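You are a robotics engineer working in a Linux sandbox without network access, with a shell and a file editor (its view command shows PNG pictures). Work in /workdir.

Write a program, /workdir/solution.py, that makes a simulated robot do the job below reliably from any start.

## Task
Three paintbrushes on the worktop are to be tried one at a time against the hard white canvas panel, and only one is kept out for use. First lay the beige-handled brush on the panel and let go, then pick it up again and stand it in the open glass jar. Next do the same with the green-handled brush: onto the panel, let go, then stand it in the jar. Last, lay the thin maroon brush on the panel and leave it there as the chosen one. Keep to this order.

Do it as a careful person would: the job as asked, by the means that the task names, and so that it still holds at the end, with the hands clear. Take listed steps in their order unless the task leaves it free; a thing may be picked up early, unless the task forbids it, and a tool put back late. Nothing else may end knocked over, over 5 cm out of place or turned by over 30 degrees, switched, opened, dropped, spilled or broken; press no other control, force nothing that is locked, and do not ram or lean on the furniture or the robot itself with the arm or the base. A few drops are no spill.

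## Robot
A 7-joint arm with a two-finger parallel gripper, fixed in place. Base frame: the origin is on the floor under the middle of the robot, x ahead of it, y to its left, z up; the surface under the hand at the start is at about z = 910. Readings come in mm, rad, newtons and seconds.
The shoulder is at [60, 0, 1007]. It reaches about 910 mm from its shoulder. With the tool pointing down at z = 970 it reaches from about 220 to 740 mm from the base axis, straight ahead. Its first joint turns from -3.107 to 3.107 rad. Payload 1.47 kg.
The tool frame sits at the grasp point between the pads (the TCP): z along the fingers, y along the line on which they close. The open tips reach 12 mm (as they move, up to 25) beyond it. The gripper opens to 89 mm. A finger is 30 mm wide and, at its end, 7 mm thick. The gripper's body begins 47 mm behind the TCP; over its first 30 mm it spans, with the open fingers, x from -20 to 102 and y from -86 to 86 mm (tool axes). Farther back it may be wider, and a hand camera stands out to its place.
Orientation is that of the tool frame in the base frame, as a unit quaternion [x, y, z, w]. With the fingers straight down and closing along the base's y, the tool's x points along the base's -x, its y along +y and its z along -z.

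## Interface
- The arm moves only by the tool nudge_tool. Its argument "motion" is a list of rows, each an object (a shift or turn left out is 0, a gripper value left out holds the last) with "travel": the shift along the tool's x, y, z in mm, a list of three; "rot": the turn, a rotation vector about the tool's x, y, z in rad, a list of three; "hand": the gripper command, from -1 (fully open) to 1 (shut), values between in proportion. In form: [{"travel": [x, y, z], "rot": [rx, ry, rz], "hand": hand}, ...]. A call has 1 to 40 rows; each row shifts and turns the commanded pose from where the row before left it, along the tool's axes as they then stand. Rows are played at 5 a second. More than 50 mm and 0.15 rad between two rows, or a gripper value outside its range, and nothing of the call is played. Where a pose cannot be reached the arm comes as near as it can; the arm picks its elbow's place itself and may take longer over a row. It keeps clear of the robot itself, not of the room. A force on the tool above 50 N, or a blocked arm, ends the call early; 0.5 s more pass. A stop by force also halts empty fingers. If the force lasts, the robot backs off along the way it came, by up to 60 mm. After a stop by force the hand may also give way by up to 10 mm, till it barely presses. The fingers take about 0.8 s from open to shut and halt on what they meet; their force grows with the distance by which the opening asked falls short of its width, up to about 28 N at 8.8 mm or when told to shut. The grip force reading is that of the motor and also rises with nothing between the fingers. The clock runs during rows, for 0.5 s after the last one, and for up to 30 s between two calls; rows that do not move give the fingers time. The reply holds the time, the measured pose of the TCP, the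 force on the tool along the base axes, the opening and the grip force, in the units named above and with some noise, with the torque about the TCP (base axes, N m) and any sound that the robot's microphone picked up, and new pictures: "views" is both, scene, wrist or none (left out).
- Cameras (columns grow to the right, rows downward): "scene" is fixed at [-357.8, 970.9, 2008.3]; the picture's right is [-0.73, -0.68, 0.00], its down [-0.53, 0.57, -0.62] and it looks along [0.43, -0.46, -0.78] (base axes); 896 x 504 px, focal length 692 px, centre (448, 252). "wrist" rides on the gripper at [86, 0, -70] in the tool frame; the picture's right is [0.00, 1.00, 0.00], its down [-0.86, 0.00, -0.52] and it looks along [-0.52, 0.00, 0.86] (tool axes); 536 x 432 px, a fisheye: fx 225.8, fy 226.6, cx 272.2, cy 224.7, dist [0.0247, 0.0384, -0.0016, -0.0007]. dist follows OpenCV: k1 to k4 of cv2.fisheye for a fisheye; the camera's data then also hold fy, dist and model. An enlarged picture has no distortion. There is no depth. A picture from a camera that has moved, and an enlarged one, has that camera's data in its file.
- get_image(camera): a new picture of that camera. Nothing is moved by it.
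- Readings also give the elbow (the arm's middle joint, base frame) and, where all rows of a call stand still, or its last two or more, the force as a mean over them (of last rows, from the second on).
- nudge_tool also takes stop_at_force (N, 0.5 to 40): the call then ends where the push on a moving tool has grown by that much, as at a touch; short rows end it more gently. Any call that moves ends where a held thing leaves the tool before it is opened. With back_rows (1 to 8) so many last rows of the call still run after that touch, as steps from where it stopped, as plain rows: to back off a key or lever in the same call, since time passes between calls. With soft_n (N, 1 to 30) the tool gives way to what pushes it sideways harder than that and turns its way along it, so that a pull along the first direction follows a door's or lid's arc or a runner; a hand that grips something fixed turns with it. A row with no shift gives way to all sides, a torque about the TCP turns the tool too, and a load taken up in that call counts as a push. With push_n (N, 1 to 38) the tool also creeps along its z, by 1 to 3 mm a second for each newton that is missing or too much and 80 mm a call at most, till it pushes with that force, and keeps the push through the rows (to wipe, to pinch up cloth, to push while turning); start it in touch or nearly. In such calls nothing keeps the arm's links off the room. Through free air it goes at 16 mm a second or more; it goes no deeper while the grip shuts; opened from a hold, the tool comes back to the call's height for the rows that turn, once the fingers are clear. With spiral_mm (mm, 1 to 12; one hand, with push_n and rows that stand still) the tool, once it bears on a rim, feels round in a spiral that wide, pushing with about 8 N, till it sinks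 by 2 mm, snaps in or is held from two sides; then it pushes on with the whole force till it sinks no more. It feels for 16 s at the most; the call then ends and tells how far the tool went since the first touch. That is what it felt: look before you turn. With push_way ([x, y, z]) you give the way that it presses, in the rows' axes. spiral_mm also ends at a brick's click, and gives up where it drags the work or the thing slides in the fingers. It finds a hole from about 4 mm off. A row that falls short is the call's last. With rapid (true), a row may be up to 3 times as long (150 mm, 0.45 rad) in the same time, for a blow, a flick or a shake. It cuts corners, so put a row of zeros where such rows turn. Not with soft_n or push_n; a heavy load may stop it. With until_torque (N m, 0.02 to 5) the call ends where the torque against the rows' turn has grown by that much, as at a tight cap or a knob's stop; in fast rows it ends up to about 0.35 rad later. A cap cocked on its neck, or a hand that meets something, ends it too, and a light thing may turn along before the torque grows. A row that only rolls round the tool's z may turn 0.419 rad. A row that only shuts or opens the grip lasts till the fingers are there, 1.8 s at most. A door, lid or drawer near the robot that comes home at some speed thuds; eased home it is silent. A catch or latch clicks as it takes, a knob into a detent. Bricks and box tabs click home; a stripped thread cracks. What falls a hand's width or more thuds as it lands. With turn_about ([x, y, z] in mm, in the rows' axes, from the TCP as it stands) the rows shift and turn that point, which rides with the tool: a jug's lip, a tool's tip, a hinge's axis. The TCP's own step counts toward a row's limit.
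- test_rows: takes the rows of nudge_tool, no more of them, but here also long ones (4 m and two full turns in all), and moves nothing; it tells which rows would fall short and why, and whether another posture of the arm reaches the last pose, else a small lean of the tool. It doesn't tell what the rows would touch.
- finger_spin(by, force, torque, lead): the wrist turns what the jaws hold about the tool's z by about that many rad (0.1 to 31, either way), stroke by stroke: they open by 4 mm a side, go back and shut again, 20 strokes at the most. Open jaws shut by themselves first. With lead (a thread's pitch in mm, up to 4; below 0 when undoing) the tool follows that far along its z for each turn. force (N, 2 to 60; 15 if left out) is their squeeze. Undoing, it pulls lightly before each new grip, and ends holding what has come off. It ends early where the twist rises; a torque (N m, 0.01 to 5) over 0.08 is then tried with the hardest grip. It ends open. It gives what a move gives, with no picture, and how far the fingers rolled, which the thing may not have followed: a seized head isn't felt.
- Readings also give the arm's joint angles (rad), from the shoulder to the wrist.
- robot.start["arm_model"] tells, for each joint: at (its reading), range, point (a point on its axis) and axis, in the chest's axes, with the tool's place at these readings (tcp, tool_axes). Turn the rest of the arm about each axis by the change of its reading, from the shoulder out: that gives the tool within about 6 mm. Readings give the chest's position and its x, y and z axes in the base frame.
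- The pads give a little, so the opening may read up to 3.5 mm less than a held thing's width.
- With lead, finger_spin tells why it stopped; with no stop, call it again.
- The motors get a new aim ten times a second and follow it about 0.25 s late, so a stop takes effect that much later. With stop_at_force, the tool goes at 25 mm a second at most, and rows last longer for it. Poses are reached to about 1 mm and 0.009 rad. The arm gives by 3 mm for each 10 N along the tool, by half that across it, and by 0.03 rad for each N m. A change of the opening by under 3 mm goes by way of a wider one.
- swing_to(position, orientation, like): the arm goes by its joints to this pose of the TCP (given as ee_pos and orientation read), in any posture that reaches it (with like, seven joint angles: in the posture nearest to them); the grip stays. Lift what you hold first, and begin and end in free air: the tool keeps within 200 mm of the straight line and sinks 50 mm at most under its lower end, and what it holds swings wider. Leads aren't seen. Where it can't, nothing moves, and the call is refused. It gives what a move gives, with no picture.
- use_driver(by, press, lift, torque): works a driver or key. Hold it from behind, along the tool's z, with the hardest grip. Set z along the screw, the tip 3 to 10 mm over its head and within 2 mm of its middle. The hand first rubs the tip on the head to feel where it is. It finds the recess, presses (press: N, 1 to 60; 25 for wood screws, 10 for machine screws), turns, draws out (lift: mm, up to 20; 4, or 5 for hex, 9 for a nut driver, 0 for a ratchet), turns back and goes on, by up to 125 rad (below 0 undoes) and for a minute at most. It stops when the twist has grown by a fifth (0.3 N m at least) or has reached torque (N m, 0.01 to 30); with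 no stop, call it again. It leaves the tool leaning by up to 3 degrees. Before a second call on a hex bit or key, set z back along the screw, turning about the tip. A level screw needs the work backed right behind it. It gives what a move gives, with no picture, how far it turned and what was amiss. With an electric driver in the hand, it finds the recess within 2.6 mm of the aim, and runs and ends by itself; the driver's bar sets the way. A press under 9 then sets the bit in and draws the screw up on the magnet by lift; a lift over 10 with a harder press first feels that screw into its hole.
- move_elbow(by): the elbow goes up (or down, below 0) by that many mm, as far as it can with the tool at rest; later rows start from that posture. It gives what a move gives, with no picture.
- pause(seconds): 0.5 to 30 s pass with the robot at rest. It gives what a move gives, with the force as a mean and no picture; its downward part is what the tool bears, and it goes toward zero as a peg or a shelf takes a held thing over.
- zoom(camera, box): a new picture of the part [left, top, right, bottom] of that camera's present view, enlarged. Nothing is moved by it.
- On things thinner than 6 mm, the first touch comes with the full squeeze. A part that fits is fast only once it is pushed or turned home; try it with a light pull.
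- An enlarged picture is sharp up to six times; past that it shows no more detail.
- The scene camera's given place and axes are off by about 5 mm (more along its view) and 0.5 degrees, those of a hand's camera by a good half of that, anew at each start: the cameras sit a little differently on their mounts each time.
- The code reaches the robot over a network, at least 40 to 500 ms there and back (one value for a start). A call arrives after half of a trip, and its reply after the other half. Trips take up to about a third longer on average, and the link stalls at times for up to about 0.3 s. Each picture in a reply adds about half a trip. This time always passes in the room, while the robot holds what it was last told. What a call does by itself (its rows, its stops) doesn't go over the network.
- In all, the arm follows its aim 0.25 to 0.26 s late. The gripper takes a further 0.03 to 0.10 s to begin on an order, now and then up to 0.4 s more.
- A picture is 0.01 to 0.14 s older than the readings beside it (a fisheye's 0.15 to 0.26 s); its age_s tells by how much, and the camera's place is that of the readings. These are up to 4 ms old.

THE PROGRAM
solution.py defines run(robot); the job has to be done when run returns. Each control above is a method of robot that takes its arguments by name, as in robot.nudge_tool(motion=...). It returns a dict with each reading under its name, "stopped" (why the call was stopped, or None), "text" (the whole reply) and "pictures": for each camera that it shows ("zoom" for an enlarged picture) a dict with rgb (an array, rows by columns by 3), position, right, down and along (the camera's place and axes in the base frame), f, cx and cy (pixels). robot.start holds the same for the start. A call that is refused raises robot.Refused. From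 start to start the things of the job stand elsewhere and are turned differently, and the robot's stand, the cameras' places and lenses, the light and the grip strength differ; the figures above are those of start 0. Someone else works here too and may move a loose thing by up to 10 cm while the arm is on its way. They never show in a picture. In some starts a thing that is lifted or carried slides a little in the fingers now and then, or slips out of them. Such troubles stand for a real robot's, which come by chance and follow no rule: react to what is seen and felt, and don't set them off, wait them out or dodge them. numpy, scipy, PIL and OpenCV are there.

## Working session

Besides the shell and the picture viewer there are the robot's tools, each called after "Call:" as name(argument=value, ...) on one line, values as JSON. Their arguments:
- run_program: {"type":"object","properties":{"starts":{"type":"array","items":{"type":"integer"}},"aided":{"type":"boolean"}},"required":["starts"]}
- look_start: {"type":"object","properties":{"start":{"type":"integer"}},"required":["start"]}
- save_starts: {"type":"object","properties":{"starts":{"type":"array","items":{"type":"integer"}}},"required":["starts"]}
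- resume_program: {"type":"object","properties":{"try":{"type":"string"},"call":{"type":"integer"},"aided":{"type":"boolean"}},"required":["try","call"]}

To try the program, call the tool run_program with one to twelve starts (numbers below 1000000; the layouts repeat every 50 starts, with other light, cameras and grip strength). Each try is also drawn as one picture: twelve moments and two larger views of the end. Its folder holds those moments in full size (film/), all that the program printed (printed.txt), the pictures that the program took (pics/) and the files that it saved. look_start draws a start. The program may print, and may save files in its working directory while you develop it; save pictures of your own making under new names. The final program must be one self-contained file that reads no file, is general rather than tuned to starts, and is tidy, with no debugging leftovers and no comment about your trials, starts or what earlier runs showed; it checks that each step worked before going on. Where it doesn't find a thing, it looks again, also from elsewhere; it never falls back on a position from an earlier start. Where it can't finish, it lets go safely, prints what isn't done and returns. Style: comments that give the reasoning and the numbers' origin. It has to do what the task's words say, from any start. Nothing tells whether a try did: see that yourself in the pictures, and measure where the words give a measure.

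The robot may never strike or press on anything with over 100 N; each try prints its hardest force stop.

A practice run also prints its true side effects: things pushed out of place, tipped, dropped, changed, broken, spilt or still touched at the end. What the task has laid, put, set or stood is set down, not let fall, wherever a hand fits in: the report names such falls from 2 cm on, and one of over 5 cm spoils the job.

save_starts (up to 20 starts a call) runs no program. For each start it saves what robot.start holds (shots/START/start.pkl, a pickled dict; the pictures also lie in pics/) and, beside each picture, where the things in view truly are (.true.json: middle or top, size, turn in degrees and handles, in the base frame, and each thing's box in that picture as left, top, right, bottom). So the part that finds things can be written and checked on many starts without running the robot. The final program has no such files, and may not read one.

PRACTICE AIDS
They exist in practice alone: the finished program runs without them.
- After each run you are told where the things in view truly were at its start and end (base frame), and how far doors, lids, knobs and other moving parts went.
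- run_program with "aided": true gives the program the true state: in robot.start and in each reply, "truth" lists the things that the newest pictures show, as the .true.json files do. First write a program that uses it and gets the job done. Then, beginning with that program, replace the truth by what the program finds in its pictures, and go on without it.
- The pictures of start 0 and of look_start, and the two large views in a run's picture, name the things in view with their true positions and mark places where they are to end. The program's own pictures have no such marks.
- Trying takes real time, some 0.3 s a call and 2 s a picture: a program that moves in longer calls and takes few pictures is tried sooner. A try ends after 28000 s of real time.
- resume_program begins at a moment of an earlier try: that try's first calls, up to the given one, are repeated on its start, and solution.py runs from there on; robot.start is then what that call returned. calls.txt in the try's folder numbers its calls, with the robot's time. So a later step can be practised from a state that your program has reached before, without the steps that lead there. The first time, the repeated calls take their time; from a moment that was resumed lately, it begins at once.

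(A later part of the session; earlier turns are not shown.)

```bash
cd /workdir; ls; ls runs | tail -20; wc -l dev/parts/*.py; cat dev/build.sh; cat runs/012_start12/log.txt | head -120
```

```text
__pycache__
dev
pics
runs
shots
solution.py
start0
008_start7
009_start1
009_start10
009_start2
009_start4
009_start6
009_start7
010_start1
011_start10
011_start3
011_start5
011_start7
011_start8
011_start9
012_start10
012_start11
012_start12
012_start13
012_start14
012_start5
  394 dev/parts/1_base.py
  378 dev/parts/2_find.py
  340 dev/parts/3_plan.py
   75 dev/parts/4_hand.py
  429 dev/parts/5_job.py
 1616 total
#!/bin/sh
cd /workdir/dev
if [ "$1" = final ]; then cat parts/*.py > ../solution.py; else cat parts/*.py debug.py > ../solution.py; fi
python -m py_compile ../solution.py && wc -l ../solution.py
   2.6 TAKE_STOCK
   5.7   swing [101 611 1195] [1.6 0.2 0.0 1.3 -0.2 1.3 0.4]  
   8.7   swing [119 424 1195] [1.5 -0.4 0.0 1.9 -0.2 1.3 0.5]  
  12.2   swing [332 436 1195] [1.0 -0.2 0.0 1.7 -0.1 1.2 0.2]  
  15.7   swing [322 220 1195] [0.7 -0.7 -0.0 2.1 -0.0 1.3 -0.0]  
  19.2   swing [524 218 1195] [0.7 -0.2 -0.3 1.7 -0.0 1.2 -0.1] dq 0.05 
  21.9   swing [540 31 1196] [0.2 -0.3 -0.2 1.8 0.1 1.2 -0.4]  
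  22.9   look00
  22.9   panel 0.28 [308 273 914] yaw 83 err [-2 -2 2] yaw -97 tilt 0
  22.9   jar 0.33 [188 722 910]
  22.9   lying_brush beige 0.91 [49 452 917] yaw 138 tilt 0 err [-0 -0 -0] yaw 138 tilt 0
  22.9   standing_brush beige -0.00 [207 725 1031] yaw -57 tilt 76 err [87 188 114] yaw 143 tilt 0
  22.9   lying_brush green 0.91 [120 536 917] yaw 143 tilt 0 err [0 -1 -0] yaw 143 tilt 0
  22.9   standing_brush green 0.00 [206 720 1029] yaw -52 tilt 74 err [86 183 112] yaw 143 tilt 0
  22.9   lying_brush maroo 0.88 [474 408 914] yaw 141 tilt 0 err [-0 -0 0] yaw 141 tilt 1
  22.9   standing_brush maroo -0.07 [186 737 1006] yaw 79 tilt 67 err [66 200 89] yaw 143 tilt 0
  22.9 TRY_ON_PANEL beige brush
  54.5   nudge [539.5 31.1 1195.2] F [0.0 -0.8 0.0] open 31.6 0.2 
  57.6   swing [342 289 1231] [0.7 -0.4 0.1 1.8 -0.1 1.4 -0.7]  
  58.9   swing [32 465 1026] [1.3 -0.0 0.4 1.9 0.0 1.3 -0.8]  
  60.0   look01
  60.0   lying_brush beige 0.91 [50 451 917] yaw 138 tilt 0 err [1 -1 -0] yaw 138 tilt 0
  63.1   look02
  63.1   lying_brush beige 0.81 [50 450 917] yaw 139 tilt 0 err [1 -2 -0] yaw 138 tilt 0
  71.2   nudge [35.2 464.2 934.9] F [-0.5 -1.1 0.0] open 31.6 0.0 stopped in row 12: TOUCH
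  75.3   nudge [35.4 464.1 936.0] F [0.7 0.1 0.4] open 13.6 25.2 
  79.1   look03
  79.1   held_brush beige 0.89 station 22 (slid -2) pivot -1.0 yaw 137 tilt -1 err [2 -2 -1] yaw 138 tilt 1 TRUE-in-hand [-18.9 -0.1 18.6]
  82.2   swing [303 278 1031] [0.9 -0.4 -0.1 2.2 -0.0 1.3 -1.5] dq 0.06 
  83.2   look04
  83.2   held_brush beige 0.84 station 20 (slid 2) pivot 0.3 yaw 137 tilt 0 err [1 -1 1] yaw 138 tilt 1 TRUE-in-hand [-18.5 0.4 18.3]
  83.2   panel 0.27 [310 275 914] yaw 82 err [-0 -0 2] yaw -97 tilt 0
  87.9   look05
  87.9   held_brush beige 0.82 station 20 (slid 0) pivot 0.1 yaw 137 tilt 0 err [1 -1 1] yaw 137 tilt 1 TRUE-in-hand [-18.3 0.2 18.3]
  87.9   panel 0.27 [310 276 914] yaw 82 err [-0 1 2] yaw -97 tilt 0
  96.1   nudge [306.7 279.0 939.5] F [0.3 -1.2 1.0] open 13.2 25.6 stopped in row 11: TOUCH
  98.1   nudge [306.7 279.1 939.5] F [-0.3 0.0 -0.4] open 32.2 0.0 
 101.9   look06
 101.9   panel 0.29 [310 275 914] yaw 82 err [-0 -0 2] yaw -97 tilt 0
 101.9   lying_brush beige 0.90 [320 265 921] yaw 137 tilt 0 err [1 -1 -0] yaw 137 tilt 9
 101.9 STAND_IN_JAR beige brush
 113.5   nudge [303.2 277.6 1030.9] F [0.3 -0.1 -0.1] open 32.2 0.0 
 121.1   swing [294 288 1034] [1.3 -0.2 -0.0 2.1 -0.6 1.5 2.1]  
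 122.1   look07
 122.1   lying_brush beige 0.90 [320 265 921] yaw 137 tilt 0 err [1 -1 -0] yaw 137 tilt 9
 125.2   look08
 125.2   lying_brush beige 0.88 [320 265 921] yaw 137 tilt 0 err [1 -1 -0] yaw 137 tilt 9
 132.7   nudge [294.8 289.8 942.8] F [-0.4 -0.9 0.5] open 32.2 0.0 stopped in row 13: TOUCH
 136.7   nudge [295.2 288.8 943.7] F [0.4 -0.1 0.3] open 13.8 25.6 
 140.5   look09
 140.5   held_brush beige 0.87 station 24 (slid 1) pivot 0.1 yaw 137 tilt -0 err [1 -1 -1] yaw 137 tilt 10 TRUE-in-hand [13.9 -0.2 37.9]
 143.8   swing [241 519 1136] [1.2 0.0 0.1 1.6 -0.1 1.2 2.4] dq 0.13 
 145.8   swing [168 726 1212] [1.3 0.4 0.1 1.2 0.3 0.8 2.6]  
 146.9   look10
 146.9   held_brush beige 0.92 station 31 (slid -8) pivot 0.9 yaw 128 tilt 80 err [0 0 -1] yaw 130 tilt 83 TRUE-in-hand [20.2 0.0 42.6]
 146.9   jar 0.37 [188 721 910] err [1 1 0] yaw -5 tilt 0
 150.7   look11
 150.7   held_brush beige 0.92 station 31 (slid 0) pivot -0.4 yaw 134 tilt 81 err [0 1 -1] yaw 135 tilt 84 TRUE-in-hand [20.3 0.3 41.9]
 150.7   jar 0.38 [188 722 910] err [1 2 0] yaw -5 tilt 0
 166.0   nudge [181.5 709.4 1076.3] F [0.4 -0.9 1.3] open 12.9 25.7 stopped in row 14: TOUCH
 167.1   look12
 167.1   jar 0.23 [190 718 910] err [3 -2 0] yaw -5 tilt 0
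 167.1   held_brush beige 0.78 station 6 (slid 26) pivot 0.3 yaw 134 tilt 80 err [-4 8 23] yaw 136 tilt 83 TRUE-in-hand [20.4 -0.4 42.0]
 167.1 PRINT Setback: the beige brush has been pushed aside in the fingers
 171.6 PUT_ASIDE
 173.0   swing [67 602 1216] [1.6 0.1 -0.0 1.4 -0.1 1.2 2.6]  
 174.5   swing [39 461 1035] [1.8 0.3 -0.0 1.4 -0.3 1.9 2.5]  
 175.5   look13
 175.5   held_brush beige 0.90 station 34 (slid -28) pivot -1.2 yaw 138 tilt 1 err [1 -1 -1] yaw 138 tilt 10 TRUE-in-hand [21.7 -0.2 43.9]
 187.3   nudge [17.1 480.0 940.1] F [1.2 -0.4 0.1] open 12.5 26.0 stopped in row 14: TOUCH
 189.3   nudge [17.1 480.0 940.1] F [0.1 0.1 0.4] open 32.5 0.0 
 193.1 TAKE_STOCK
 196.3   swing [102 611 1195] [1.6 0.2 -0.0 1.3 -0.2 1.3 0.4]  
 198.7   nudge [101.6 610.9 1194.9] F [-0.6 0.0 0.4] open 88.8 0.0 
 201.7   swing [119 424 1195] [1.5 -0.4 0.0 1.9 -0.2 1.3 0.5]  
 204.9   swing [335 436 1195] [2.0 -0.2 -0.8 1.7 -0.3 1.2 0.3]  
 208.5   swing [322 220 1195] [0.7 -0.7 -0.0 2.1 -0.0 1.3 -0.0]  
 211.2   swing [524 218 1195] [0.4 -0.2 0.0 1.7 0.1 1.2 -0.1]  
 214.2   swing [540 31 1195] [0.9 -0.4 -0.7 1.8 -0.2 1.2 -0.2]  
 215.2   look14
 215.2   panel 0.34 [308 273 914] yaw 83 err [-2 -2 2] yaw -97 tilt 0
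 215.2   jar 0.37 [188 719 910]
 215.2   lying_brush beige 0.92 [50 451 917] yaw 139 tilt 0 err [-0 0 -0] yaw 139 tilt 9
 215.2   standing_brush beige -0.01 [200 698 1025] yaw -33 tilt 68 err [80 161 108] yaw 143 tilt 0
 215.2   lying_brush green 0.91 [121 536 917] yaw 143 tilt 0 err [1 -1 -0] yaw 143 tilt 0
 215.2   standing_brush green 0.00 [168 709 1025] yaw -113 tilt 68 err [48 172 108] yaw 143 tilt 0
 215.2   lying_brush maroo 0.86 [473 407 914] yaw 141 tilt 0 err [-1 -1 0] yaw 141 tilt 1
 215.2   standing_brush maroo -0.13 [198 735 1011] yaw -22 tilt 75 err [78 198 94] yaw 143 tilt 0
 215.2 STAND_IN_JAR beige brush
 246.8   nudge [540.5 31.3 1194.5] F [-0.2 0.0 -0.8] open 32.0 0.1 
 252.4   swing [276 308 1142] [1.6 -0.1 -0.4 1.6 -0.3 1.9 1.6] dq 0.06 
 255.0   swing [25 474 1030] [1.9 0.4 -0.1 1.3 -0.3 1.9 2.5]  
 256.1   look15
 256.1   lying_brush beige 0.91 [50 451 917] yaw 139 tilt 0 err [-0 0 -0] yaw 139 tilt 9
 259.9   look16
 259.9   lying_brush beige 0.90 [50 451 917] yaw 139 tilt 0 err [0 -0 -0] yaw 139 tilt 9
 267.4   nudge [22.3 474.2 938.9] F [-0.2 0.9 0.5] open 32.6 0.2 stopped in row 12: TOUCH
 271.4   nudge [22.0 474.2 939.2] F [-0.5 0.0 0.4] open 13.3 25.4 
 275.2   look17
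 275.2   held_brush beige 0.90 station 27 (slid -1) pivot -0.2 yaw 140 tilt -0 err [1 -0 -1] yaw 140 tilt 6 TRUE-in-hand [17.2 0.1 38.9]
 278.4   swing [76 568 1158] [1.5 0.3 0.1 1.1 -0.0 1.6 2.5]  
 280.1   swing [167 726 1216] [1.3 0.4 0.1 1.1 0.3 0.8 2.6]  
 281.2   look18
 281.2   held_brush beige 0.91 station 30 (slid -3) pivot 0.0 yaw 133 tilt 80 err [0 -1 -1] yaw 132 tilt 82 TRUE-in-hand [19.0 -0.5 40.9]
 281.2   jar 0.31 [189 717 910] err [2 -3 0] yaw -5 tilt 0
 284.3   look19
 284.3   held_brush beige 0.92 station 30 (slid -0) pivot -0.1 yaw 133 tilt 80 err [1 -1 -1] yaw 131 tilt 82 TRUE-in-hand [19.7 -0.1 40.8]
 284.3   jar 0.40 [188 722 910] err [1 2 0] yaw -5 tilt 0
 299.9   nudge [182.5 711.6 1074.8] F [0.5 -0.4 2.3] open 12.7 26.0 stopped in row 15: TOUCH
 300.9   look20
 300.9   jar 0.23 [190 718 910] err [3 -2 0] yaw -5 tilt 0
 300.9   held_brush beige 0.65 station 33 (slid -2) pivot 0.7 yaw 128 tilt 80 err [1 -4 -3] yaw 127 tilt 82 TRUE-in-hand [19.3 -0.3 40.5]
 303.3   nudge [182.2 711.4 1074.7] F [-0.8 0.0 -0.4] open 31.7 0.1 
 306.7   look21
 306.7   standing_brush beige 1.96 [178 738 1022] yaw 121 tilt 65 err [1 -2 -1] yaw 122 tilt 68
 306.7 TRY_ON_PANEL green brush
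 312.9   nudge [188.4 661.6 1123.7] F [0.2 0.1 -0.7] open 31.7 0.0 
 316.3   swing [104 548 1025] [1.5 0.2 -0.0 1.6 0.0 1.3 2.1] dq 0.05 
 317.4   look22
 317.4   lying_brush green 0.91 [121 536 917] yaw 144 tilt 0 err [1 -1 -0] yaw 143 tilt 0
```

```bash
cd /workdir; cat dev/parts/1_base.py
```

```text
"""Try three paintbrushes on a canvas panel: stand two in a jar, leave the third.

The hand first surveys the worktop and calibrates both cameras on its paint
splashes. Every later step is planned against a model of what was seen, looked
at again just before contact, ended by touch, and checked in new pictures.

Lengths are in mm and angles in rad, in the base frame unless noted otherwise.
"""

import contextlib
import copy
import itertools
from collections import namedtuple

import cv2
import numpy as np
from scipy.optimize import least_squares
from scipy.spatial.transform import Rotation

# ----------------------------------------------------------------------------
# Dimensions. The worktop's height and the gripper's figures are from the task's
# description; the sizes of things and furniture are measured in pictures.
# ----------------------------------------------------------------------------

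TOP = 910.0                  # height of the worktop
WALL = 620.0                 # from the worktop's front edge to the wall
SHELF, SHELF_Z = 375.0, 1380.0   # the shelf's front, from that edge, and its underside
PANEL = (178.0, 127.0, 4.0)  # length, width, thickness
JAR_RADIUS, JAR_RIM, JAR_FLOOR = 36.0, TOP + 103.0, TOP + 4.0
JAR_MOUTH = 24.5             # inner radius of the neck
FULL_OPENING = 89.0
UP = np.array([0.0, 0.0, 1.0])


class Setback(Exception):
    """A step did not work out; the job looks around and tries it again."""


class Lost(Setback):
    """A thing is nowhere to be seen, from any side."""


# ----------------------------------------------------------------------------
# Geometry. All of it works on single vectors and on stacks of them alike.
# ----------------------------------------------------------------------------

def norm(v):
    return np.linalg.norm(v, axis=-1)


def unit(v):
    return v / np.maximum(norm(v), 1e-9)[..., None]


def heading(angle):
    """Level unit vector at this angle from the base's x."""
    return np.stack([np.cos(angle), np.sin(angle), np.zeros_like(angle)], -1)


def bearing(v):
    return np.arctan2(v[..., 1], v[..., 0])


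def at_height(p, z):
    return np.asarray(p, float) * [1, 1, 0] + np.multiply.outer(z, UP)


def apply(R, v):
    return np.einsum("...ij,...j->...i", R, v)


def turn_between(R0, R1):
    """Rotation vector, in base axes, that takes R0 to R1."""
    return Rotation.from_matrix(R1 @ np.swapaxes(R0, -1, -2)).as_rotvec()


def ramp(x, low, high):
    return np.clip((x - low) / (high - low), 0, 1)


def combinations(*options):
    """Every combination of the options, as one array for each of them."""
    return [column.ravel() for column in np.meshgrid(*options, indexing="ij")]


# ----------------------------------------------------------------------------
# The arm
# ----------------------------------------------------------------------------

def tip_reach(opening):
    """How far the fingertips stand beyond the TCP.

    The fingers swing on 55 mm links; this gives the stated 12 mm when open and
    25 mm when nearly shut.
    """
    return np.sqrt(55.0 ** 2 - (opening / 2 - 9.0) ** 2) - 30.0


def hand_balls(opening):
    """The hand as balls (x, y, z, radius) in the tool frame, the pads first."""
    half, tip = opening / 2, tip_reach(opening)
    pads = [(x, side * (half + 5.5), tip - back, 5.5)
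            for side in (1, -1) for x in (-9, 0, 9) for back in (6, 15, 24)]
    links = [(x, side * y, z, r) for side in (1, -1) for x, y, z, r in (
        (-6, half + 11, tip - 38, 11), (6, half + 11, tip - 38, 11),
        (0, half + 19, tip - 58, 18), (0, 0.65 * half + 41, 0.6 * tip - 76, 18),
        (0, 29, -68, 24), (0, 20, -97, 35), (0, 15, -126, 39), (0, 44, -160, 14))]
    body = [(0, 0, -68, 24), (0, 0, -160, 44), (-45, 0, -95, 29)]
    camera = [(91, 0, -78, 20), (68, 0, -92, 12), (48, 0, -108, 12)]
    return np.array(pads + links + body + camera, float)


PAD_BALLS = 18
PAD = np.array([0.0, 0.0, 18.0])   # where the pads hold what they took off a surface
CAMERA = np.array([86.0, 0.0, -70.0])


def place_balls(balls, p, R):
    """Balls given in the tool frame, for tool poses p, R."""
    centres = p[..., None, :] + balls[..., :3] @ np.swapaxes(R, -1, -2)
    radii = np.broadcast_to(balls[..., 3:], centres.shape[:-1] + (1,))
    return np.concatenate([centres, radii], -1)


class Arm:
    """Kinematics from robot.start["arm_model"], for stacks of postures."""

    def __init__(self, start):
        model, chest = start["arm_model"], np.array(start["chest position"])
        self.rest = np.array(model["at"])
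        self.low, self.high = np.array(model["range"]).T
        self.axes = unit(np.array(model["axis"], float))
        self.points = np.array(model["point"]) + chest
        self.tcp = np.array(model["tcp"]) + chest
        self.tool = np.array(model["tool_axes"]).T
        self.shoulder = self.points[1]

    def forward(self, q):
        """TCP, tool axes, and each joint's point and axis."""
        R = np.broadcast_to(np.eye(3), (len(q), 3, 3))
        shift, points, axes = np.zeros((len(q), 3)), [], []
        for point, axis, angle in zip(self.points, self.axes, (q - self.rest).T):
            points.append(R @ point + shift)
            axes.append(R @ axis)
            K, angle = np.cross(np.eye(3), axis), angle[:, None, None]
            R = R @ (np.eye(3) + np.sin(angle) * K + (1 - np.cos(angle)) * (K @ K))
            shift = points[-1] - R @ point
        return R @ self.tcp + shift, R @ self.tool, np.stack(points, 1), np.stack(axes, 1)

    def solve(self, p, R, q, rounds):
        """Postures for the poses by least joint motion, as nudge_tool finds them.

        With R = None the tool may turn as it likes.
        """
        lever = 300.0    # weighs mm against rad: about the length of a link
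        for _ in range(rounds):
            tcp, tool, points, axes = self.forward(q)
            error = np.hstack([(p - tcp) / lever, turn_between(tool, tool if R is None else R)])
            J = np.concatenate([np.cross(axes, tcp[:, None] - points) / lever, axes], -1)
            if R is None:
                J[..., 3:] *= 0.1
            gram = np.swapaxes(J, 1, 2) @ J + 1e-3 * np.eye(6)
            step = (J @ np.linalg.solve(gram, error[..., None]))[..., 0]
            q = q + step / np.maximum(1, np.abs(step).max(1, keepdims=True) / 0.5)
        return q, norm(error) < 0.005

    def postures(self, p, R):
        """Several postures for each pose: the index of the pose, and the joints."""
        index, swivel, wrist = combinations(range(len(p)), (-0.8, 0.0, 0.8), (0.9, -0.7))
        q = np.tile([0, 0.2, 0, 1.5, 0, 0, 0.0], (len(index), 1))
        q[:, 0] = bearing(p[index] - 200 * R[index, :, 2] - self.shoulder) + swivel
        q[:, 2], q[:, 5] = -swivel, wrist
        # Start the last joint at the roll that suits the pose best.
        spin = np.swapaxes(self.forward(q)[1], 1, 2) @ R[index]
        q[:, 6] = np.arctan2(spin[:, 1, 0] - spin[:, 0, 1], spin[:, 0, 0] + spin[:, 1, 1])
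        q, found = self.solve(p[index], R[index], q, 22)
        middle = (self.low + self.high) / 2
        q = (q - middle + np.pi) % (2 * np.pi) + middle - np.pi
        found &= self.slack(q) > 0
        return index[found], q[found]

    def slack(self, q):
        """How far the joints are from their stops, and the elbow from stretched or folded."""
        # The links have a crank, so the arm is stretched at an elbow angle of 0.42.
        stops = np.minimum(q - self.low, self.high - q).min(-1) - 0.12
        return np.minimum(stops, np.minimum(q[..., 3] - 0.55, 2.75 - q[..., 3]))

    def balls(self, q):
        """The links as balls, sized from pictures of the arm."""
        _, _, P, A = self.forward(q)
        wrist, forearm = P[:, 4], A[:, 4]
        crown, flange = P[:, 6] - 95 * A[:, 6], P[:, 6] - 30 * A[:, 6]
        links = [(P[:, 1], P[:, 2] - 50 * A[:, 3], 70),
                 (P[:, 3] - 70 * A[:, 3], P[:, 3] + 20 * A[:, 3], 60),
                 (wrist - 280 * forearm, wrist - 140 * forearm, 52),
                 (wrist - 110 * forearm - 35 * A[:, 5], wrist - 60 * A[:, 5], 46),
                 (wrist, crown, 49), (wrist, flange, 46), (crown, flange, 46)]
        return np.stack([np.column_stack([a + t * (b - a), np.full(len(q), radius)])
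                         for a, b, radius in links for t in (0, 0.5, 1)], 1)


# ----------------------------------------------------------------------------
# Pictures
# ----------------------------------------------------------------------------

def interpolate(image, pixels):
    """An image's values at these pixels; 0 outside it."""
    flat = pixels.astype(np.float32).reshape(-1, 2)
    # remap wants a map of under 32767 columns, so the list is folded into rows.
    folded = np.resize(flat, (len(flat) // 1024 + 1, 1024, 2))
    values = cv2.remap(np.asarray(image, np.float32), folded, None, cv2.INTER_LINEAR)
    values = values.reshape((-1,) + image.shape[2:])[:len(flat)]
    return values.reshape(pixels.shape[:-1] + image.shape[2:])


class Lens:
    """Where a camera is and how it maps points to pixels."""

    def __init__(self, data, correction):
        self.data = data
        self.fisheye = data.get("model") == "fisheye"
        self.focal = np.array([data["f"], data.get("fy", data["f"])])
        self.centre = np.array([data["cx"], data["cy"]])
        self.size = np.array(data["rgb"].shape[1::-1])
        self.correct(correction)

    def correct(self, correction):
        """Shift and turn the stated pose, along the camera's own axes."""
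        stated = np.column_stack([self.data[k] for k in ("right", "down", "along")])
        self.position = self.data["position"] + stated @ correction[:3]
        self.axes = stated @ Rotation.from_rotvec(correction[3:]).as_matrix()

    def bend(self, angle):
        """A fisheye's picture radius, in focal lengths, for an angle off its axis."""
        return angle * np.polyval([*self.data["dist"][::-1], 1], angle ** 2)

    def project(self, points):
        local = (points - self.position) @ self.axes
        flat, depth = local[..., :2], local[..., 2]
        if self.fisheye:
            angle = np.arctan2(norm(flat), depth)
            flat, valid = unit(flat) * self.bend(angle)[..., None], angle < 1.1
        else:
            flat, valid = flat / np.maximum(depth, 1)[..., None], depth > 1
        return np.where(valid[..., None], self.centre + self.focal * flat, -1e4)

    def rays(self, pixels):
        flat = (pixels - self.centre) / self.focal
        if self.fisheye:
            table = np.linspace(0, 1.5, 300)
            angle = np.interp(norm(flat), self.bend(table), table)
            flat = unit(flat) * np.tan(angle)[..., None]
        return unit(flat @ self.axes[:, :2].T + self.axes[:, 2])

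    def on_level(self, pixels, z):
        rays = self.rays(pixels)
        return self.position + rays * ((z - self.position[2]) / rays[..., 2:])


class View(Lens):
    """A picture, with the parts masked that the robot itself covers."""

    def __init__(self, camera, data, correction, robot_balls):
        super().__init__(data, correction)
        self.camera = camera
        self.matches = {}
        pixels = np.stack(np.meshgrid(*[np.arange(0.5, n, 2) for n in self.size]), -1)
        rays, centres = self.rays(pixels), robot_balls[:, :3] - self.position
        # A ball hides the rays within its cone; 2 mm are added for the model's error.
        cone = np.sqrt(np.maximum(norm(centres) ** 2 - (robot_balls[:, 3] + 2) ** 2, 1))
        free = (rays @ centres.T < cone).all(-1) & (rays @ self.axes[:, 2] > np.cos(1.08))
        self.free = cv2.resize(free.astype(np.float32), tuple(self.size))
        # Colours are kept as log ratios to the worktop's white, the commonest bright
        # colour. That takes out each camera's exposure and cast.
        rgb = data["rgb"].astype(np.float32) + 8
        room = rgb[::2, ::2][free] if free.any() else rgb[0]
        grey = room.min(1)
        low, high = np.percentile(grey, (65, 92))
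        self.shade = np.log(rgb / np.median(room[(grey >= low) & (grey <= high)], 0))

    def match(self, colour):
        """How well each pixel fits the colour, from 0 to 1."""
        if colour not in self.matches:
            red, green, blue = np.moveaxis(self.shade, 2, 0)
            chroma = (red - (green + blue) / 2) + 0.866j * (green - blue)
            chroma = chroma * np.exp(-1j * np.radians(colour.hue))
            light = self.shade.mean(2)
            fit = (ramp(chroma.real, 0.3 * colour.strength, colour.strength)
                   * ramp(colour.spread * chroma.real + 0.08 - np.abs(chroma.imag), 0, 0.08)
                   * ramp(light - colour.darkest, 0, 0.2) * ramp(colour.lightest - light, 0, 0.3))
            self.matches[colour] = fit.astype(np.float32)
        return self.matches[colour]

    def sample(self, image, points):
        return interpolate(image, self.project(points))

    def sees(self, points):
        return self.sample(self.free, points) > 0.99


class Grid:
    """A level raster of points about a centre, for pictures seen from straight above."""

    def __init__(self, centre, along, half_sizes, step):
        self.step, self.along, self.across = step, along, np.cross(UP, along)
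        a, b = np.meshgrid(*[np.arange(-h, h + step, step) for h in half_sizes])
        self.flat = (at_height(centre, 0.0) + a[..., None] * along
                     + b[..., None] * self.across)

    def points(self, z):
        return self.flat + z * UP

    def point(self, column, row, z):
        steps = np.multiply.outer(column, self.along) + np.multiply.outer(row, self.across)
        return self.flat[0, 0] + self.step * steps + z * UP

    def sample(self, image, points):
        axes = np.column_stack([self.along, self.across]) / self.step
        return interpolate(image, (points - self.flat[0, 0]) @ axes)


def find_front_edge(views):
    """The worktop's front edge: its inward normal and its distance from the base.

    It is the longest straight line with the dark floor on the robot's side and
    the white top beyond.
    """
    angles, distances = np.radians(np.arange(-180, 180)), np.arange(150, 560, 4.0)
    inward, along = heading(angles), heading(angles + np.pi / 2)
    points = (inward[:, None, None] * distances[:, None, None] + TOP * UP
              + along[:, None, None] * np.arange(-500, 501, 20.0)[:, None])
    rise = 0
    for view in views:
        white = view.sample(np.minimum(np.exp(view.shade.min(2)), 1), points)
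        seen = view.sees(points)
        rise = rise + ((white[:, 4:] - white[:, :-4]) * (seen[:, 4:] & seen[:, :-4])).sum(2)
    a, d = np.unravel_index(np.argmax(rise), rise.shape)
    return inward[a], distances[d + 2]


def match_splashes(views, grid):
    """Pixels that show the same spot of the worktop, for each pair of views."""
    half, reach = 16, 24     # in grid steps; the reach covers the scene camera's error
    points = grid.points(TOP)
    maps = [cv2.GaussianBlur(v.sample(v.shade, points), (0, 0), 1) for v in views]
    box = np.ones((2 * half + 5,) * 2, np.uint8)
    whole = [cv2.erode(np.uint8(v.sees(points)), box, borderValue=0) for v in views]
    pairs = []
    for i, j in itertools.combinations(range(len(views)), 2):
        room = np.pad((whole[i] & whole[j])[half + reach:-half - reach,
                                            half + reach:-half - reach], half + reach)
        corners = cv2.goodFeaturesToTrack(maps[i].mean(2), 80, 0.02, half, mask=room,
                                          blockSize=half)
        found = []
        for x, y in [] if corners is None else corners[:, 0].astype(int):
            patch = maps[i][y - half:y + half + 1, x - half:x + half + 1]
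            area = maps[j][y - half - reach:y + half + reach + 1,
                           x - half - reach:x + half + reach + 1]
            fit = cv2.matchTemplate(area, patch, cv2.TM_CCOEFF_NORMED)
            _, best, _, (u, v) = cv2.minMaxLoc(fit[1:-1, 1:-1])
            if best > 0.92:
                # A parabola through the peak and its neighbours refines the match.
                du, dv = [(c - a) / (2 * (2 * b - a - c) + 1e-9)
                          for a, b, c in (fit[v + 1, u:u + 3], fit[v:v + 3, u + 1])]
                found.append((x, y, x + u + 1 + du - reach, y + v + 1 + dv - reach))
        if found:
            x0, y0, x1, y1 = np.array(found).T
            pairs.append((views[i], views[i].project(grid.point(x0, y0, TOP)),
                          views[j], views[j].project(grid.point(x1, y1, TOP))))
    return pairs


def calibrate(views, grid):
    """Corrections to both cameras' poses that make all views agree on the worktop."""
    # The stated errors: 5 mm and 0.5 degrees (more along the view), the hand's half that.
    spread = np.array([3, 3, 3, .005, .005, .005, 5, 5, 10, .009, .009, .009])
    pairs = match_splashes(views, grid)

    def corrections(x):
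        return {"wrist": (x * spread)[:6], "scene": (x * spread)[6:]}

    def misfit(x):
        for view in views:
            view.correct(corrections(x)[view.camera])
        gaps = [(a.on_level(pa, TOP) - b.on_level(pb, TOP))[:, :2].ravel()
                for a, pa, b, pb in pairs]
        return np.concatenate(gaps + [0.5 * x])

    # The wide first pass finds the basin; the second drops matches on raised things.
    x = np.zeros(12)
    for scale in (4.0, 0.6):
        x = least_squares(misfit, x, loss="cauchy", f_scale=scale).x
    misfit(x)
    return corrections(x)
```

```bash
cd /workdir; cat dev/parts/2_find.py
```

```text
# ----------------------------------------------------------------------------
# Finding things. Each finder scores a shape against all given views at once, so
# glare or a hidden part in one view does no harm.
# ----------------------------------------------------------------------------

# Hue in degrees, its tolerance as a slope, the chroma that counts in full, and
# the limits of lightness; all in the log ratios of View.shade.
Colour = namedtuple("Colour", "hue spread strength darkest lightest")
BEIGE = Colour(42, 0.12, 0.42, -1.1, 0.3)
GREEN = Colour(143, 0.35, 0.30, -2.6, 0.0)
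MAROON = Colour(0, 0.35, 0.10, -2.6, -0.25)
ORANGE = Colour(35, 0.15, 0.90, -1.9, 0.1)

# Outline: the radius at distances from the brush's middle, from tail to bristles.
# The coloured handle ends at the ferrule.
Brush = namedtuple("Brush", "name colour stations radii ferrule")
FLAT = (-120, -50, 0, 20, 53, 65, 93, 120), (3.0, 5.2, 6.5, 6.8, 5.2, 5.2, 9.5, 11.0), 53
THIN = (-100, -50, 0, 20, 54, 86, 100), (2.0, 3.1, 4.1, 4.3, 3.4, 2.6, 2.6), 54
BEIGE_BRUSH = Brush("beige brush", BEIGE, *FLAT)
GREEN_BRUSH = Brush("green brush", GREEN, *FLAT)
MAROON_BRUSH = Brush("maroon brush", MAROON, *THIN)
BRUSHES = BEIGE_BRUSH, GREEN_BRUSH, MAROON_BRUSH    # in the task's order

# A brush's middle and its axis toward the bristles, or the panel's middle and
# its long side.
Pose = namedtuple("Pose", "centre axis")

RANDOM = np.random.default_rng(0)
STAY = 0.05    # added to a score where the thing was last seen, as it is mostly still there


def radius_at(brush, s):
    return np.interp(s, brush.stations, brush.radii)


def along(pose, s):
    """Points at these distances along the axis."""
    return pose.centre[..., None, :] + np.asarray(s)[:, None] * pose.axis[..., None, :]


def shift_between(brush, a, b):
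    """How far the ends of a brush are apart in two poses."""
    ends = [brush.stations[0], brush.stations[-1]]
    return norm(along(a, ends) - along(b, ends)).max(-1)


def stands(pose):
    return pose.axis[2] > 0.5


def station(grasp):
    """Where on a brush the pads are, for its pose in the tool frame."""
    return ((PAD - grasp.centre) * grasp.axis).sum(-1)


def climb(score, guesses, steps):
    """The best parameters near the guesses, by a random search that narrows."""
    for scale in (1.0, 1.0, 0.6, 0.35, 0.2, 0.1):
        best = guesses[np.argsort(-score(guesses))[:6]]
        noise = RANDOM.normal(size=(30,) + best.shape) * np.multiply(steps, scale)
        guesses = np.vstack([best, *(best + noise)])
    return guesses[np.argmax(score(guesses))]


def peaks(score, count, radius):
    """The highest (column, row, value) of a map, at least radius cells apart."""
    score, found = score.astype(np.float32), []
    for _ in range(count):
        _, value, _, place = cv2.minMaxLoc(score)
        found.append((*place, value))
        cv2.circle(score, place, int(radius), -1.0, -1)
    return found


def blend(views, points, read):
    """Mean of read(view) over the views that see each point."""
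    total, count = 0, 0
    for view in views:
        seen = view.sees(points)
        total, count = total + seen * read(view), count + seen
    # The added half view keeps what only one view shows from counting in full.
    return total / (count + 0.5)


def brush_evidence(brush, views, pose, tcp=None, drift=None):
    """A score for placing a brush at the poses, and the share of its handle that fits.

    The handle has to have its colour, with none of it on either side. The head
    has to stand out from its sides, which tells it from the tail. The steps at
    the tail, the ferrule and the bristles' tip fix the place along the axis.
    For a held brush, drift tells how far to one side each camera shows it.
    """
    tail, tip = brush.stations[0], brush.stations[-1]
    inward = np.array([5, 1.5, -1.5, -5])
    parts = [np.linspace(tail + 4, brush.ferrule - 4, 24), tail + inward, brush.ferrule - inward,
             np.linspace(brush.ferrule + 12, tip - 8, 6), tip - 1 - inward]
    s, cuts = np.concatenate(parts), np.cumsum([len(part) for part in parts])
    radius, axis = radius_at(brush, s)[:, None], along(pose, s)
    # Three points across the brush and one on each side of it. The ferrule's edge
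    # is a ring, so there they are raised onto the surface that faces the camera.
    offsets = np.hstack([radius * [-0.6, 0, 0.6], (radius + 2.5) * [-1, 1]])
    lifts = radius * [0.8, 1, 0.8, 0, 0] * (np.abs(s - brush.ferrule) < 6)[:, None]
    direction = pose.axis[..., None, :]
    score = shown = visible = 0
    for view in views:
        side = unit(np.cross(direction, axis - view.position))
        aside = offsets if drift is None else offsets + drift[view.camera][..., None, None]
        points = (axis[..., None, :] + aside[..., None] * side[..., None, :]
                  + lifts[..., None] * np.cross(direction, side)[..., None, :])
        pixels = view.project(points)
        colour = interpolate(view.match(brush.colour), pixels)
        shade = interpolate(view.shade, pixels)
        handle = colour[..., :3].mean(-1) - colour[..., 3:].max(-1)
        if tcp is not None:
            # In the fingers' shadow the handle is nearly black; only the ferrule stays grey.
            grey = ramp(shade.mean(-1), -1.6, -1.2) * ramp(np.ptp(shade, axis=-1), 0.6, 0.35)
            handle = np.where(norm(axis - tcp) < 40, 1 - grey[..., :3].mean(-1), handle)
        contrast = norm(shade[..., :3, None, :] - shade[..., None, 3:, :]).min(-1).mean(-1)
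        fit = np.where(np.arange(len(s)) < cuts[2], handle, ramp(contrast, 0.15, 0.6))
        fits, seen = np.split(fit, cuts[:-1], -1), np.split(view.sees(axis), cuts[:-1], -1)
        # Means rather than sums, or a pose would gain by sliding into view.
        for k, weight in ((0, 1.0), (3, 0.25)):
            score = score + weight * (fits[k] * seen[k]).sum(-1) / (seen[k].sum(-1) + 1)
        for k, weight in ((1, 0.35), (2, 0.35), (4, 0.2)):
            step = fits[k] @ [0.5, 0.5, -0.5, -0.5]
            score = score + weight * (step - 0.25) * seen[k].all(-1)
        shown, visible = shown + (fits[0] * seen[0]).sum(-1), visible + seen[0].sum(-1)
    return score, shown / (visible + 4)


def over_panel(panel, point, margin):
    offset = point - panel.centre
    return ((np.abs(offset @ panel.axis) < PANEL[0] / 2 - margin)
            & (np.abs(offset @ np.cross(UP, panel.axis)) < PANEL[1] / 2 - margin))


def find_lying_brush(brush, views, grid, panel, last=None):
    """A brush that lies on the worktop or on the panel."""
    rest = TOP + radius_at(brush, 20)
    colour = colour_at(views, brush.colour, grid.points(rest + PANEL[2] / 2))
    # A bar as long as the handle, less its flanks, is tried in every direction.
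    angles, bar = np.radians(np.arange(0, 180, 4)), Grid(0 * UP, grid.along, (80, 80), grid.step)
    scores = []
    for angle in angles:
        length, width = np.abs(bar.flat @ heading(angle)), np.abs(bar.flat @ heading(angle + np.pi / 2))
        core, flank = (length < 75) & (width < 4), (length < 75) & (width > 9) & (width < 15)
        scores.append(cv2.filter2D(colour, -1, core / core.sum() - flank / flank.sum()))
    scores = np.array(scores)
    lines = [(*grid.point(column, row, 0.0)[:2], angles[scores[:, row, column].argmax()])
             for column, row, _ in peaks(scores.max(0), 4, 40 / grid.step)]

    def pose_of(x):
        raised = PANEL[2] * over_panel(panel, at_height(x, TOP), 0)
        return Pose(at_height(x, rest + raised), heading(x[..., 2]))

    # With its ends hidden, a handle fits either way round; it is mostly as it was.
    def score(x):
        pose = pose_of(x)
        moved = 0 if last is None else np.minimum(shift_between(brush, last, pose) / 30, 1)
        return brush_evidence(brush, views, pose)[0] - 0.3 * moved

    # The first pass settles the line; the second, the place on it and the way round.
    for _ in range(2):
        guesses = [np.add(line, shift * heading(line[2]) + flip * UP)
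                   for line in lines for shift in range(-90, 91, 3) for flip in (0, np.pi)]
        best = climb(score, np.array(guesses), (2, 2, 0.025))
        lines = [best]
    return pose_of(best), brush_evidence(brush, views, pose_of(best))[1]


def find_held_brush(brush, views, grasp, p, R):
    """How a brush sits in the fingers now, in the tool frame.

    Between the flat pads it can slide, shift and pivot in the tool's x-z plane,
    and its round belly lets it skew a little out of that plane.
    """
    grip = grasp.centre + station(grasp) * grasp.axis
    normal = np.cross([0, 1, 0], grasp.axis)

    def in_hand(x):
        slide, shift, pivot, skew = np.moveaxis(x[..., :4, None], -2, 0)
        axis = unit(np.cos(pivot) * grasp.axis + np.sin(pivot) * normal + skew * [0, 1, 0])
        reach = slide - station(grasp)
        return Pose(grip + shift * normal + reach * axis, axis)

    def evidence(x):
        held = in_hand(x)
        pose = Pose(p + held.centre @ R.T, held.axis @ R.T)
        return brush_evidence(brush, views, pose, p, {"wrist": x[..., 4], "scene": x[..., 5]})

    # The hand's camera lies in that plane and hardly sees a pivot, and the scene
    # camera is up to 3 mm off this far above the worktop. So where the pictures
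    # leave it open, a pull keeps the grasp as it was.
    def score(x):
        return evidence(x)[0] - 0.05 * norm(x / (6, 2, 0.04, 0.04, 3, 3))

    # The grasp as it was is refined first, then weighed against slides and pivots.
    best, three = np.zeros(6), np.array([-1, 0, 1])
    for changes in (combinations(4 * three, 0, 0, 0.015 * three, 1.2 * three, 3 * three),
                    combinations(range(-48, 49, 3), 0, np.arange(-36, 37) * 0.025, 0, 0, 0)):
        best = climb(score, best + np.column_stack(changes), (2, 1, 0.015, 0.006, 0.5, 1.5))
    return in_hand(best), evidence(best)[1]


def standing_pose(brush, jar, offsets):
    """A brush in the jar, from where its tail is on the floor and its handle in the mouth."""
    def within(offset, radius):
        return (offset * np.minimum(1, radius / (norm(offset) + 1e-9))[..., None]) @ np.eye(2, 3)

    tail = at_height(jar, JAR_FLOOR) + within(offsets[..., :2], JAR_RADIUS - 3)
    axis = unit(at_height(jar, JAR_RIM) + within(offsets[..., 2:], JAR_MOUTH - 2) - tail)
    return Pose(tail - brush.stations[0] * axis, axis)


def find_standing_brush(brush, views, jar):
    def evidence(x):
        return brush_evidence(brush, views, standing_pose(brush, jar, x))

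    a, b = combinations(*[np.radians(np.arange(0, 360, 10))] * 2)
    guesses = np.hstack([29 * heading(a)[:, :2], 18 * heading(b)[:, :2]])
    best = climb(lambda x: evidence(x)[0], guesses, (4, 4, 2, 2))
    # Half of the handle is behind glass, which washes its colour out.
    return standing_pose(brush, jar, best), 3 * evidence(best)[1]


def edge_directions(views, grid, z, full, thin_lines=False):
    """Edges in the level z as complex numbers of twice their normal's angle.

    Doubling makes both sides of a line add up. A contrast of `full` for each
    grid step counts in full, so that bold splashes don't outweigh faint edges.
    """
    points = grid.points(z)

    def read(view):
        light = view.sample(view.shade.mean(2), points)
        if thin_lines:
            disc = cv2.getStructuringElement(cv2.MORPH_ELLIPSE, (5, 5))
            light = cv2.morphologyEx(light, cv2.MORPH_BLACKHAT, disc)
        light = cv2.GaussianBlur(light, (0, 0), 0.7)
        slope = (cv2.Sobel(light, -1, 1, 0) + 1j * cv2.Sobel(light, -1, 0, 1)) / 8
        return slope ** 2 / (np.abs(slope) ** 2 + full ** 2)

    return blend(views, points, read)


def correlate(image, template):
    """Agreement of a real or complex map with a template, at each place."""
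    return sum(cv2.filter2D(np.float32(part(image)), -1, np.float32(part(template)),
                            borderType=cv2.BORDER_CONSTANT)
               for part in (np.real, np.imag) if part(template).any())


def plane(half, step):
    """Places about a template's middle, as complex numbers."""
    ticks = np.arange(-(half // step), half // step + 1) * step
    return ticks + 1j * ticks[:, None]


def bell(distance, width):
    """A band along an outline, with a sum of 1."""
    band = np.exp(-0.5 * (distance / width) ** 2)
    return band / band.sum()


def ring_score(views, grid, rings, full, thin_lines):
    """How well each place fits as the middle of level rings, given as (height, radius)."""
    place = plane(40, grid.step)
    return np.mean([correlate(edge_directions(views, grid, TOP + height, full, thin_lines),
                              bell(np.abs(place) - radius, 1.4) * np.exp(2j * np.angle(place)))
                    for height, radius in rings], 0)


def find_jar(views, grid, last=None):
    """The glass shows as thin dark rings at its rim and at the bead below it."""
    score = ring_score(views, grid, ((102, 26), (88, 28)), 0.04, True)
    if last is not None:
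        score += STAY * (norm(grid.points(TOP) - last) < 10)
    (column, row, value), = peaks(score, 1, 0)
    return grid.point(column, row, TOP), value


def find_panel(views, grid, last=None):
    """The panel is as white as the worktop: it is four faint edges around a blank."""
    points = grid.points(TOP + PANEL[2] / 2)
    edges = edge_directions(views, grid, TOP + PANEL[2] / 2, 0.015)
    seen = blend(views, points, lambda view: 1.0)
    dark = blend(views, points, lambda view: ramp(view.sample(view.shade.min(2), points), -0.6, -0.9))
    blank = (seen > 0) * np.maximum(1 - 0.6 * np.abs(edges) - dark, 0)
    # The best place for each turn of the outline is a first guess.
    place = plane(115, grid.step)
    guesses = [(*last.centre[:2], bearing(last.axis))] if last else []
    for angle in np.radians(np.arange(0, 180, 3)):
        turned = place * np.exp(-1j * angle)
        a, b = np.abs(turned.real) - PANEL[0] / 2, np.abs(turned.imag) - PANEL[1] / 2
        outside = np.maximum(a, b)
        outline = (bell(outside, 1.5) - bell(outside + 6, 1.5)) * np.sign(a - b) * np.exp(2j * angle)
        fit = correlate(edges, outline) * correlate(blank, (outside < -5) / np.sum(outside < -5))
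        guesses += [(*grid.point(column, row, 0.0)[:2], bearing(grid.along) + angle)
                    for column, row, _ in peaks(fit, 3, 20)]
    # Points on the four sides and inside, as complex numbers along and across the panel.
    normals, t = 1j ** np.arange(4)[:, None], np.linspace(-0.95, 0.95, 24)
    sides = normals * (np.array([PANEL[:2], PANEL[1::-1]] * 2) / 2 @ [np.ones(24), 1j * t])
    inside = (80 * t[::2] + 55j * t[::2, None]).ravel()

    def score(x):
        turn = np.exp(1j * x[:, 2, None, None])

        def at(image, local):
            spot = x[:, 0, None, None] + 1j * x[:, 1, None, None] + turn * local
            return grid.sample(image, np.stack([spot.real, spot.imag, 0 * spot.real], -1))

        def edge(local):
            expected = (turn * normals * np.exp(-1j * bearing(grid.along))) ** 2
            return at(edges.real, local) * expected.real + at(edges.imag, local) * expected.imag

        # No such edge may run just inside, which keeps the fit off the panel's shadow.
        fit = (edge(sides) - np.maximum(edge(sides - 4.5 * normals), 0)).mean(-1)
        # The roots make four faint sides worth more than two bold ones.
        fit = np.sqrt(np.maximum(fit, 0) / (at(seen, sides).mean(-1) + 0.2)).mean(-1) ** 2
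        stays = last and ((norm(x[:, :2] - last.centre[:2]) < 10)
                          & (np.abs(heading(x[:, 2]) @ last.axis) > 0.995))
        return fit * at(blank, inside).mean((1, 2)) + (STAY * stays if last else 0)

    best = climb(score, np.array(guesses), (1.5, 1.5, 0.015))
    return Pose(at_height(best, TOP + PANEL[2]), heading(best[2])), score(best[None])[0]


def colour_at(views, colour, points):
    return blend(views, points, lambda view: view.sample(view.match(colour), points))


def column_score(views, grid, slices):
    """How well each place fits a stack of discs, given as (colour, height, radius)."""
    place, score = plane(40, grid.step), 1
    for colour, height, radius in slices:
        disc = np.abs(place) < radius
        score = score * correlate(colour_at(views, colour, grid.points(TOP + height)), disc / disc.sum())
    return np.maximum(score, 0) ** (1 / len(slices))


def cylinder(centre, radius, bottom, top):
    """An upright obstacle, with its heights counted from the worktop."""
    return (*centre[:2], radius, TOP + bottom, TOP + top)


def find_bystanders(views, grid, jar):
    """Cylinders around the things that stand higher than a fingertip."""
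    cylinders, taken = [], [jar]

    def claim(score, least):
        # Two things can't stand within 55 mm of each other.
        for place in taken:
            score = score * (norm(grid.points(TOP) - place) > 55)
        (column, row, value), = peaks(score, 1, 0)
        if value > least:
            taken.append(grid.point(column, row, TOP))
        return taken[-1:] if value > least else []

    for mister in claim(column_score(views, grid, ((GREEN, 70, 25), (GREEN, 100, 25),
                                                   (GREEN, 130, 14), (ORANGE, 162, 14))), 0.2):
        # Its orange trigger and nozzle tell which way its flat body and head lie.
        ways = heading(np.radians(np.arange(0, 360, 5)))
        marks = [colour_at(views, ORANGE, mister + out * ways + height * UP)
                 for out, height in ((42, 162), (42, 175), (40, 186), (52, 214))]
        way = ways[np.argmax(cv2.blur(np.sum(marks, 0), (1, 3)))]
        cylinders += [cylinder(mister + out * way, 28, 0, 120) for out in (-14, 14)]
        cylinders += [cylinder(mister + out * way, 21, 120, 226) for out in (-24, -2, 20, 42)]
    for pump in claim(column_score(views, grid, ((GREEN, 90, 40), (GREEN, 115, 40))), 0.2):
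        # Its white spout can't be told from the wall, so it gets room on all sides.
        cylinders += [cylinder(pump, 48, 0, 200), cylinder(pump, 78, 165, 200)]
    for stamp in claim(column_score(views, grid, ((BEIGE, 15, 14), (BEIGE, 62, 12))), 0.2):
        cylinders += [cylinder(stamp, 35, 0, 25), cylinder(stamp, 20, 0, 80)]
    cups = ring_score(views, grid, ((52, 30), (1, 22)), 0.02, False)
    for cup in claim(cups, 0.15) + claim(cups, 0.15):
        cylinders.append(cylinder(cup, 32, 0, 53))
    return cylinders
```

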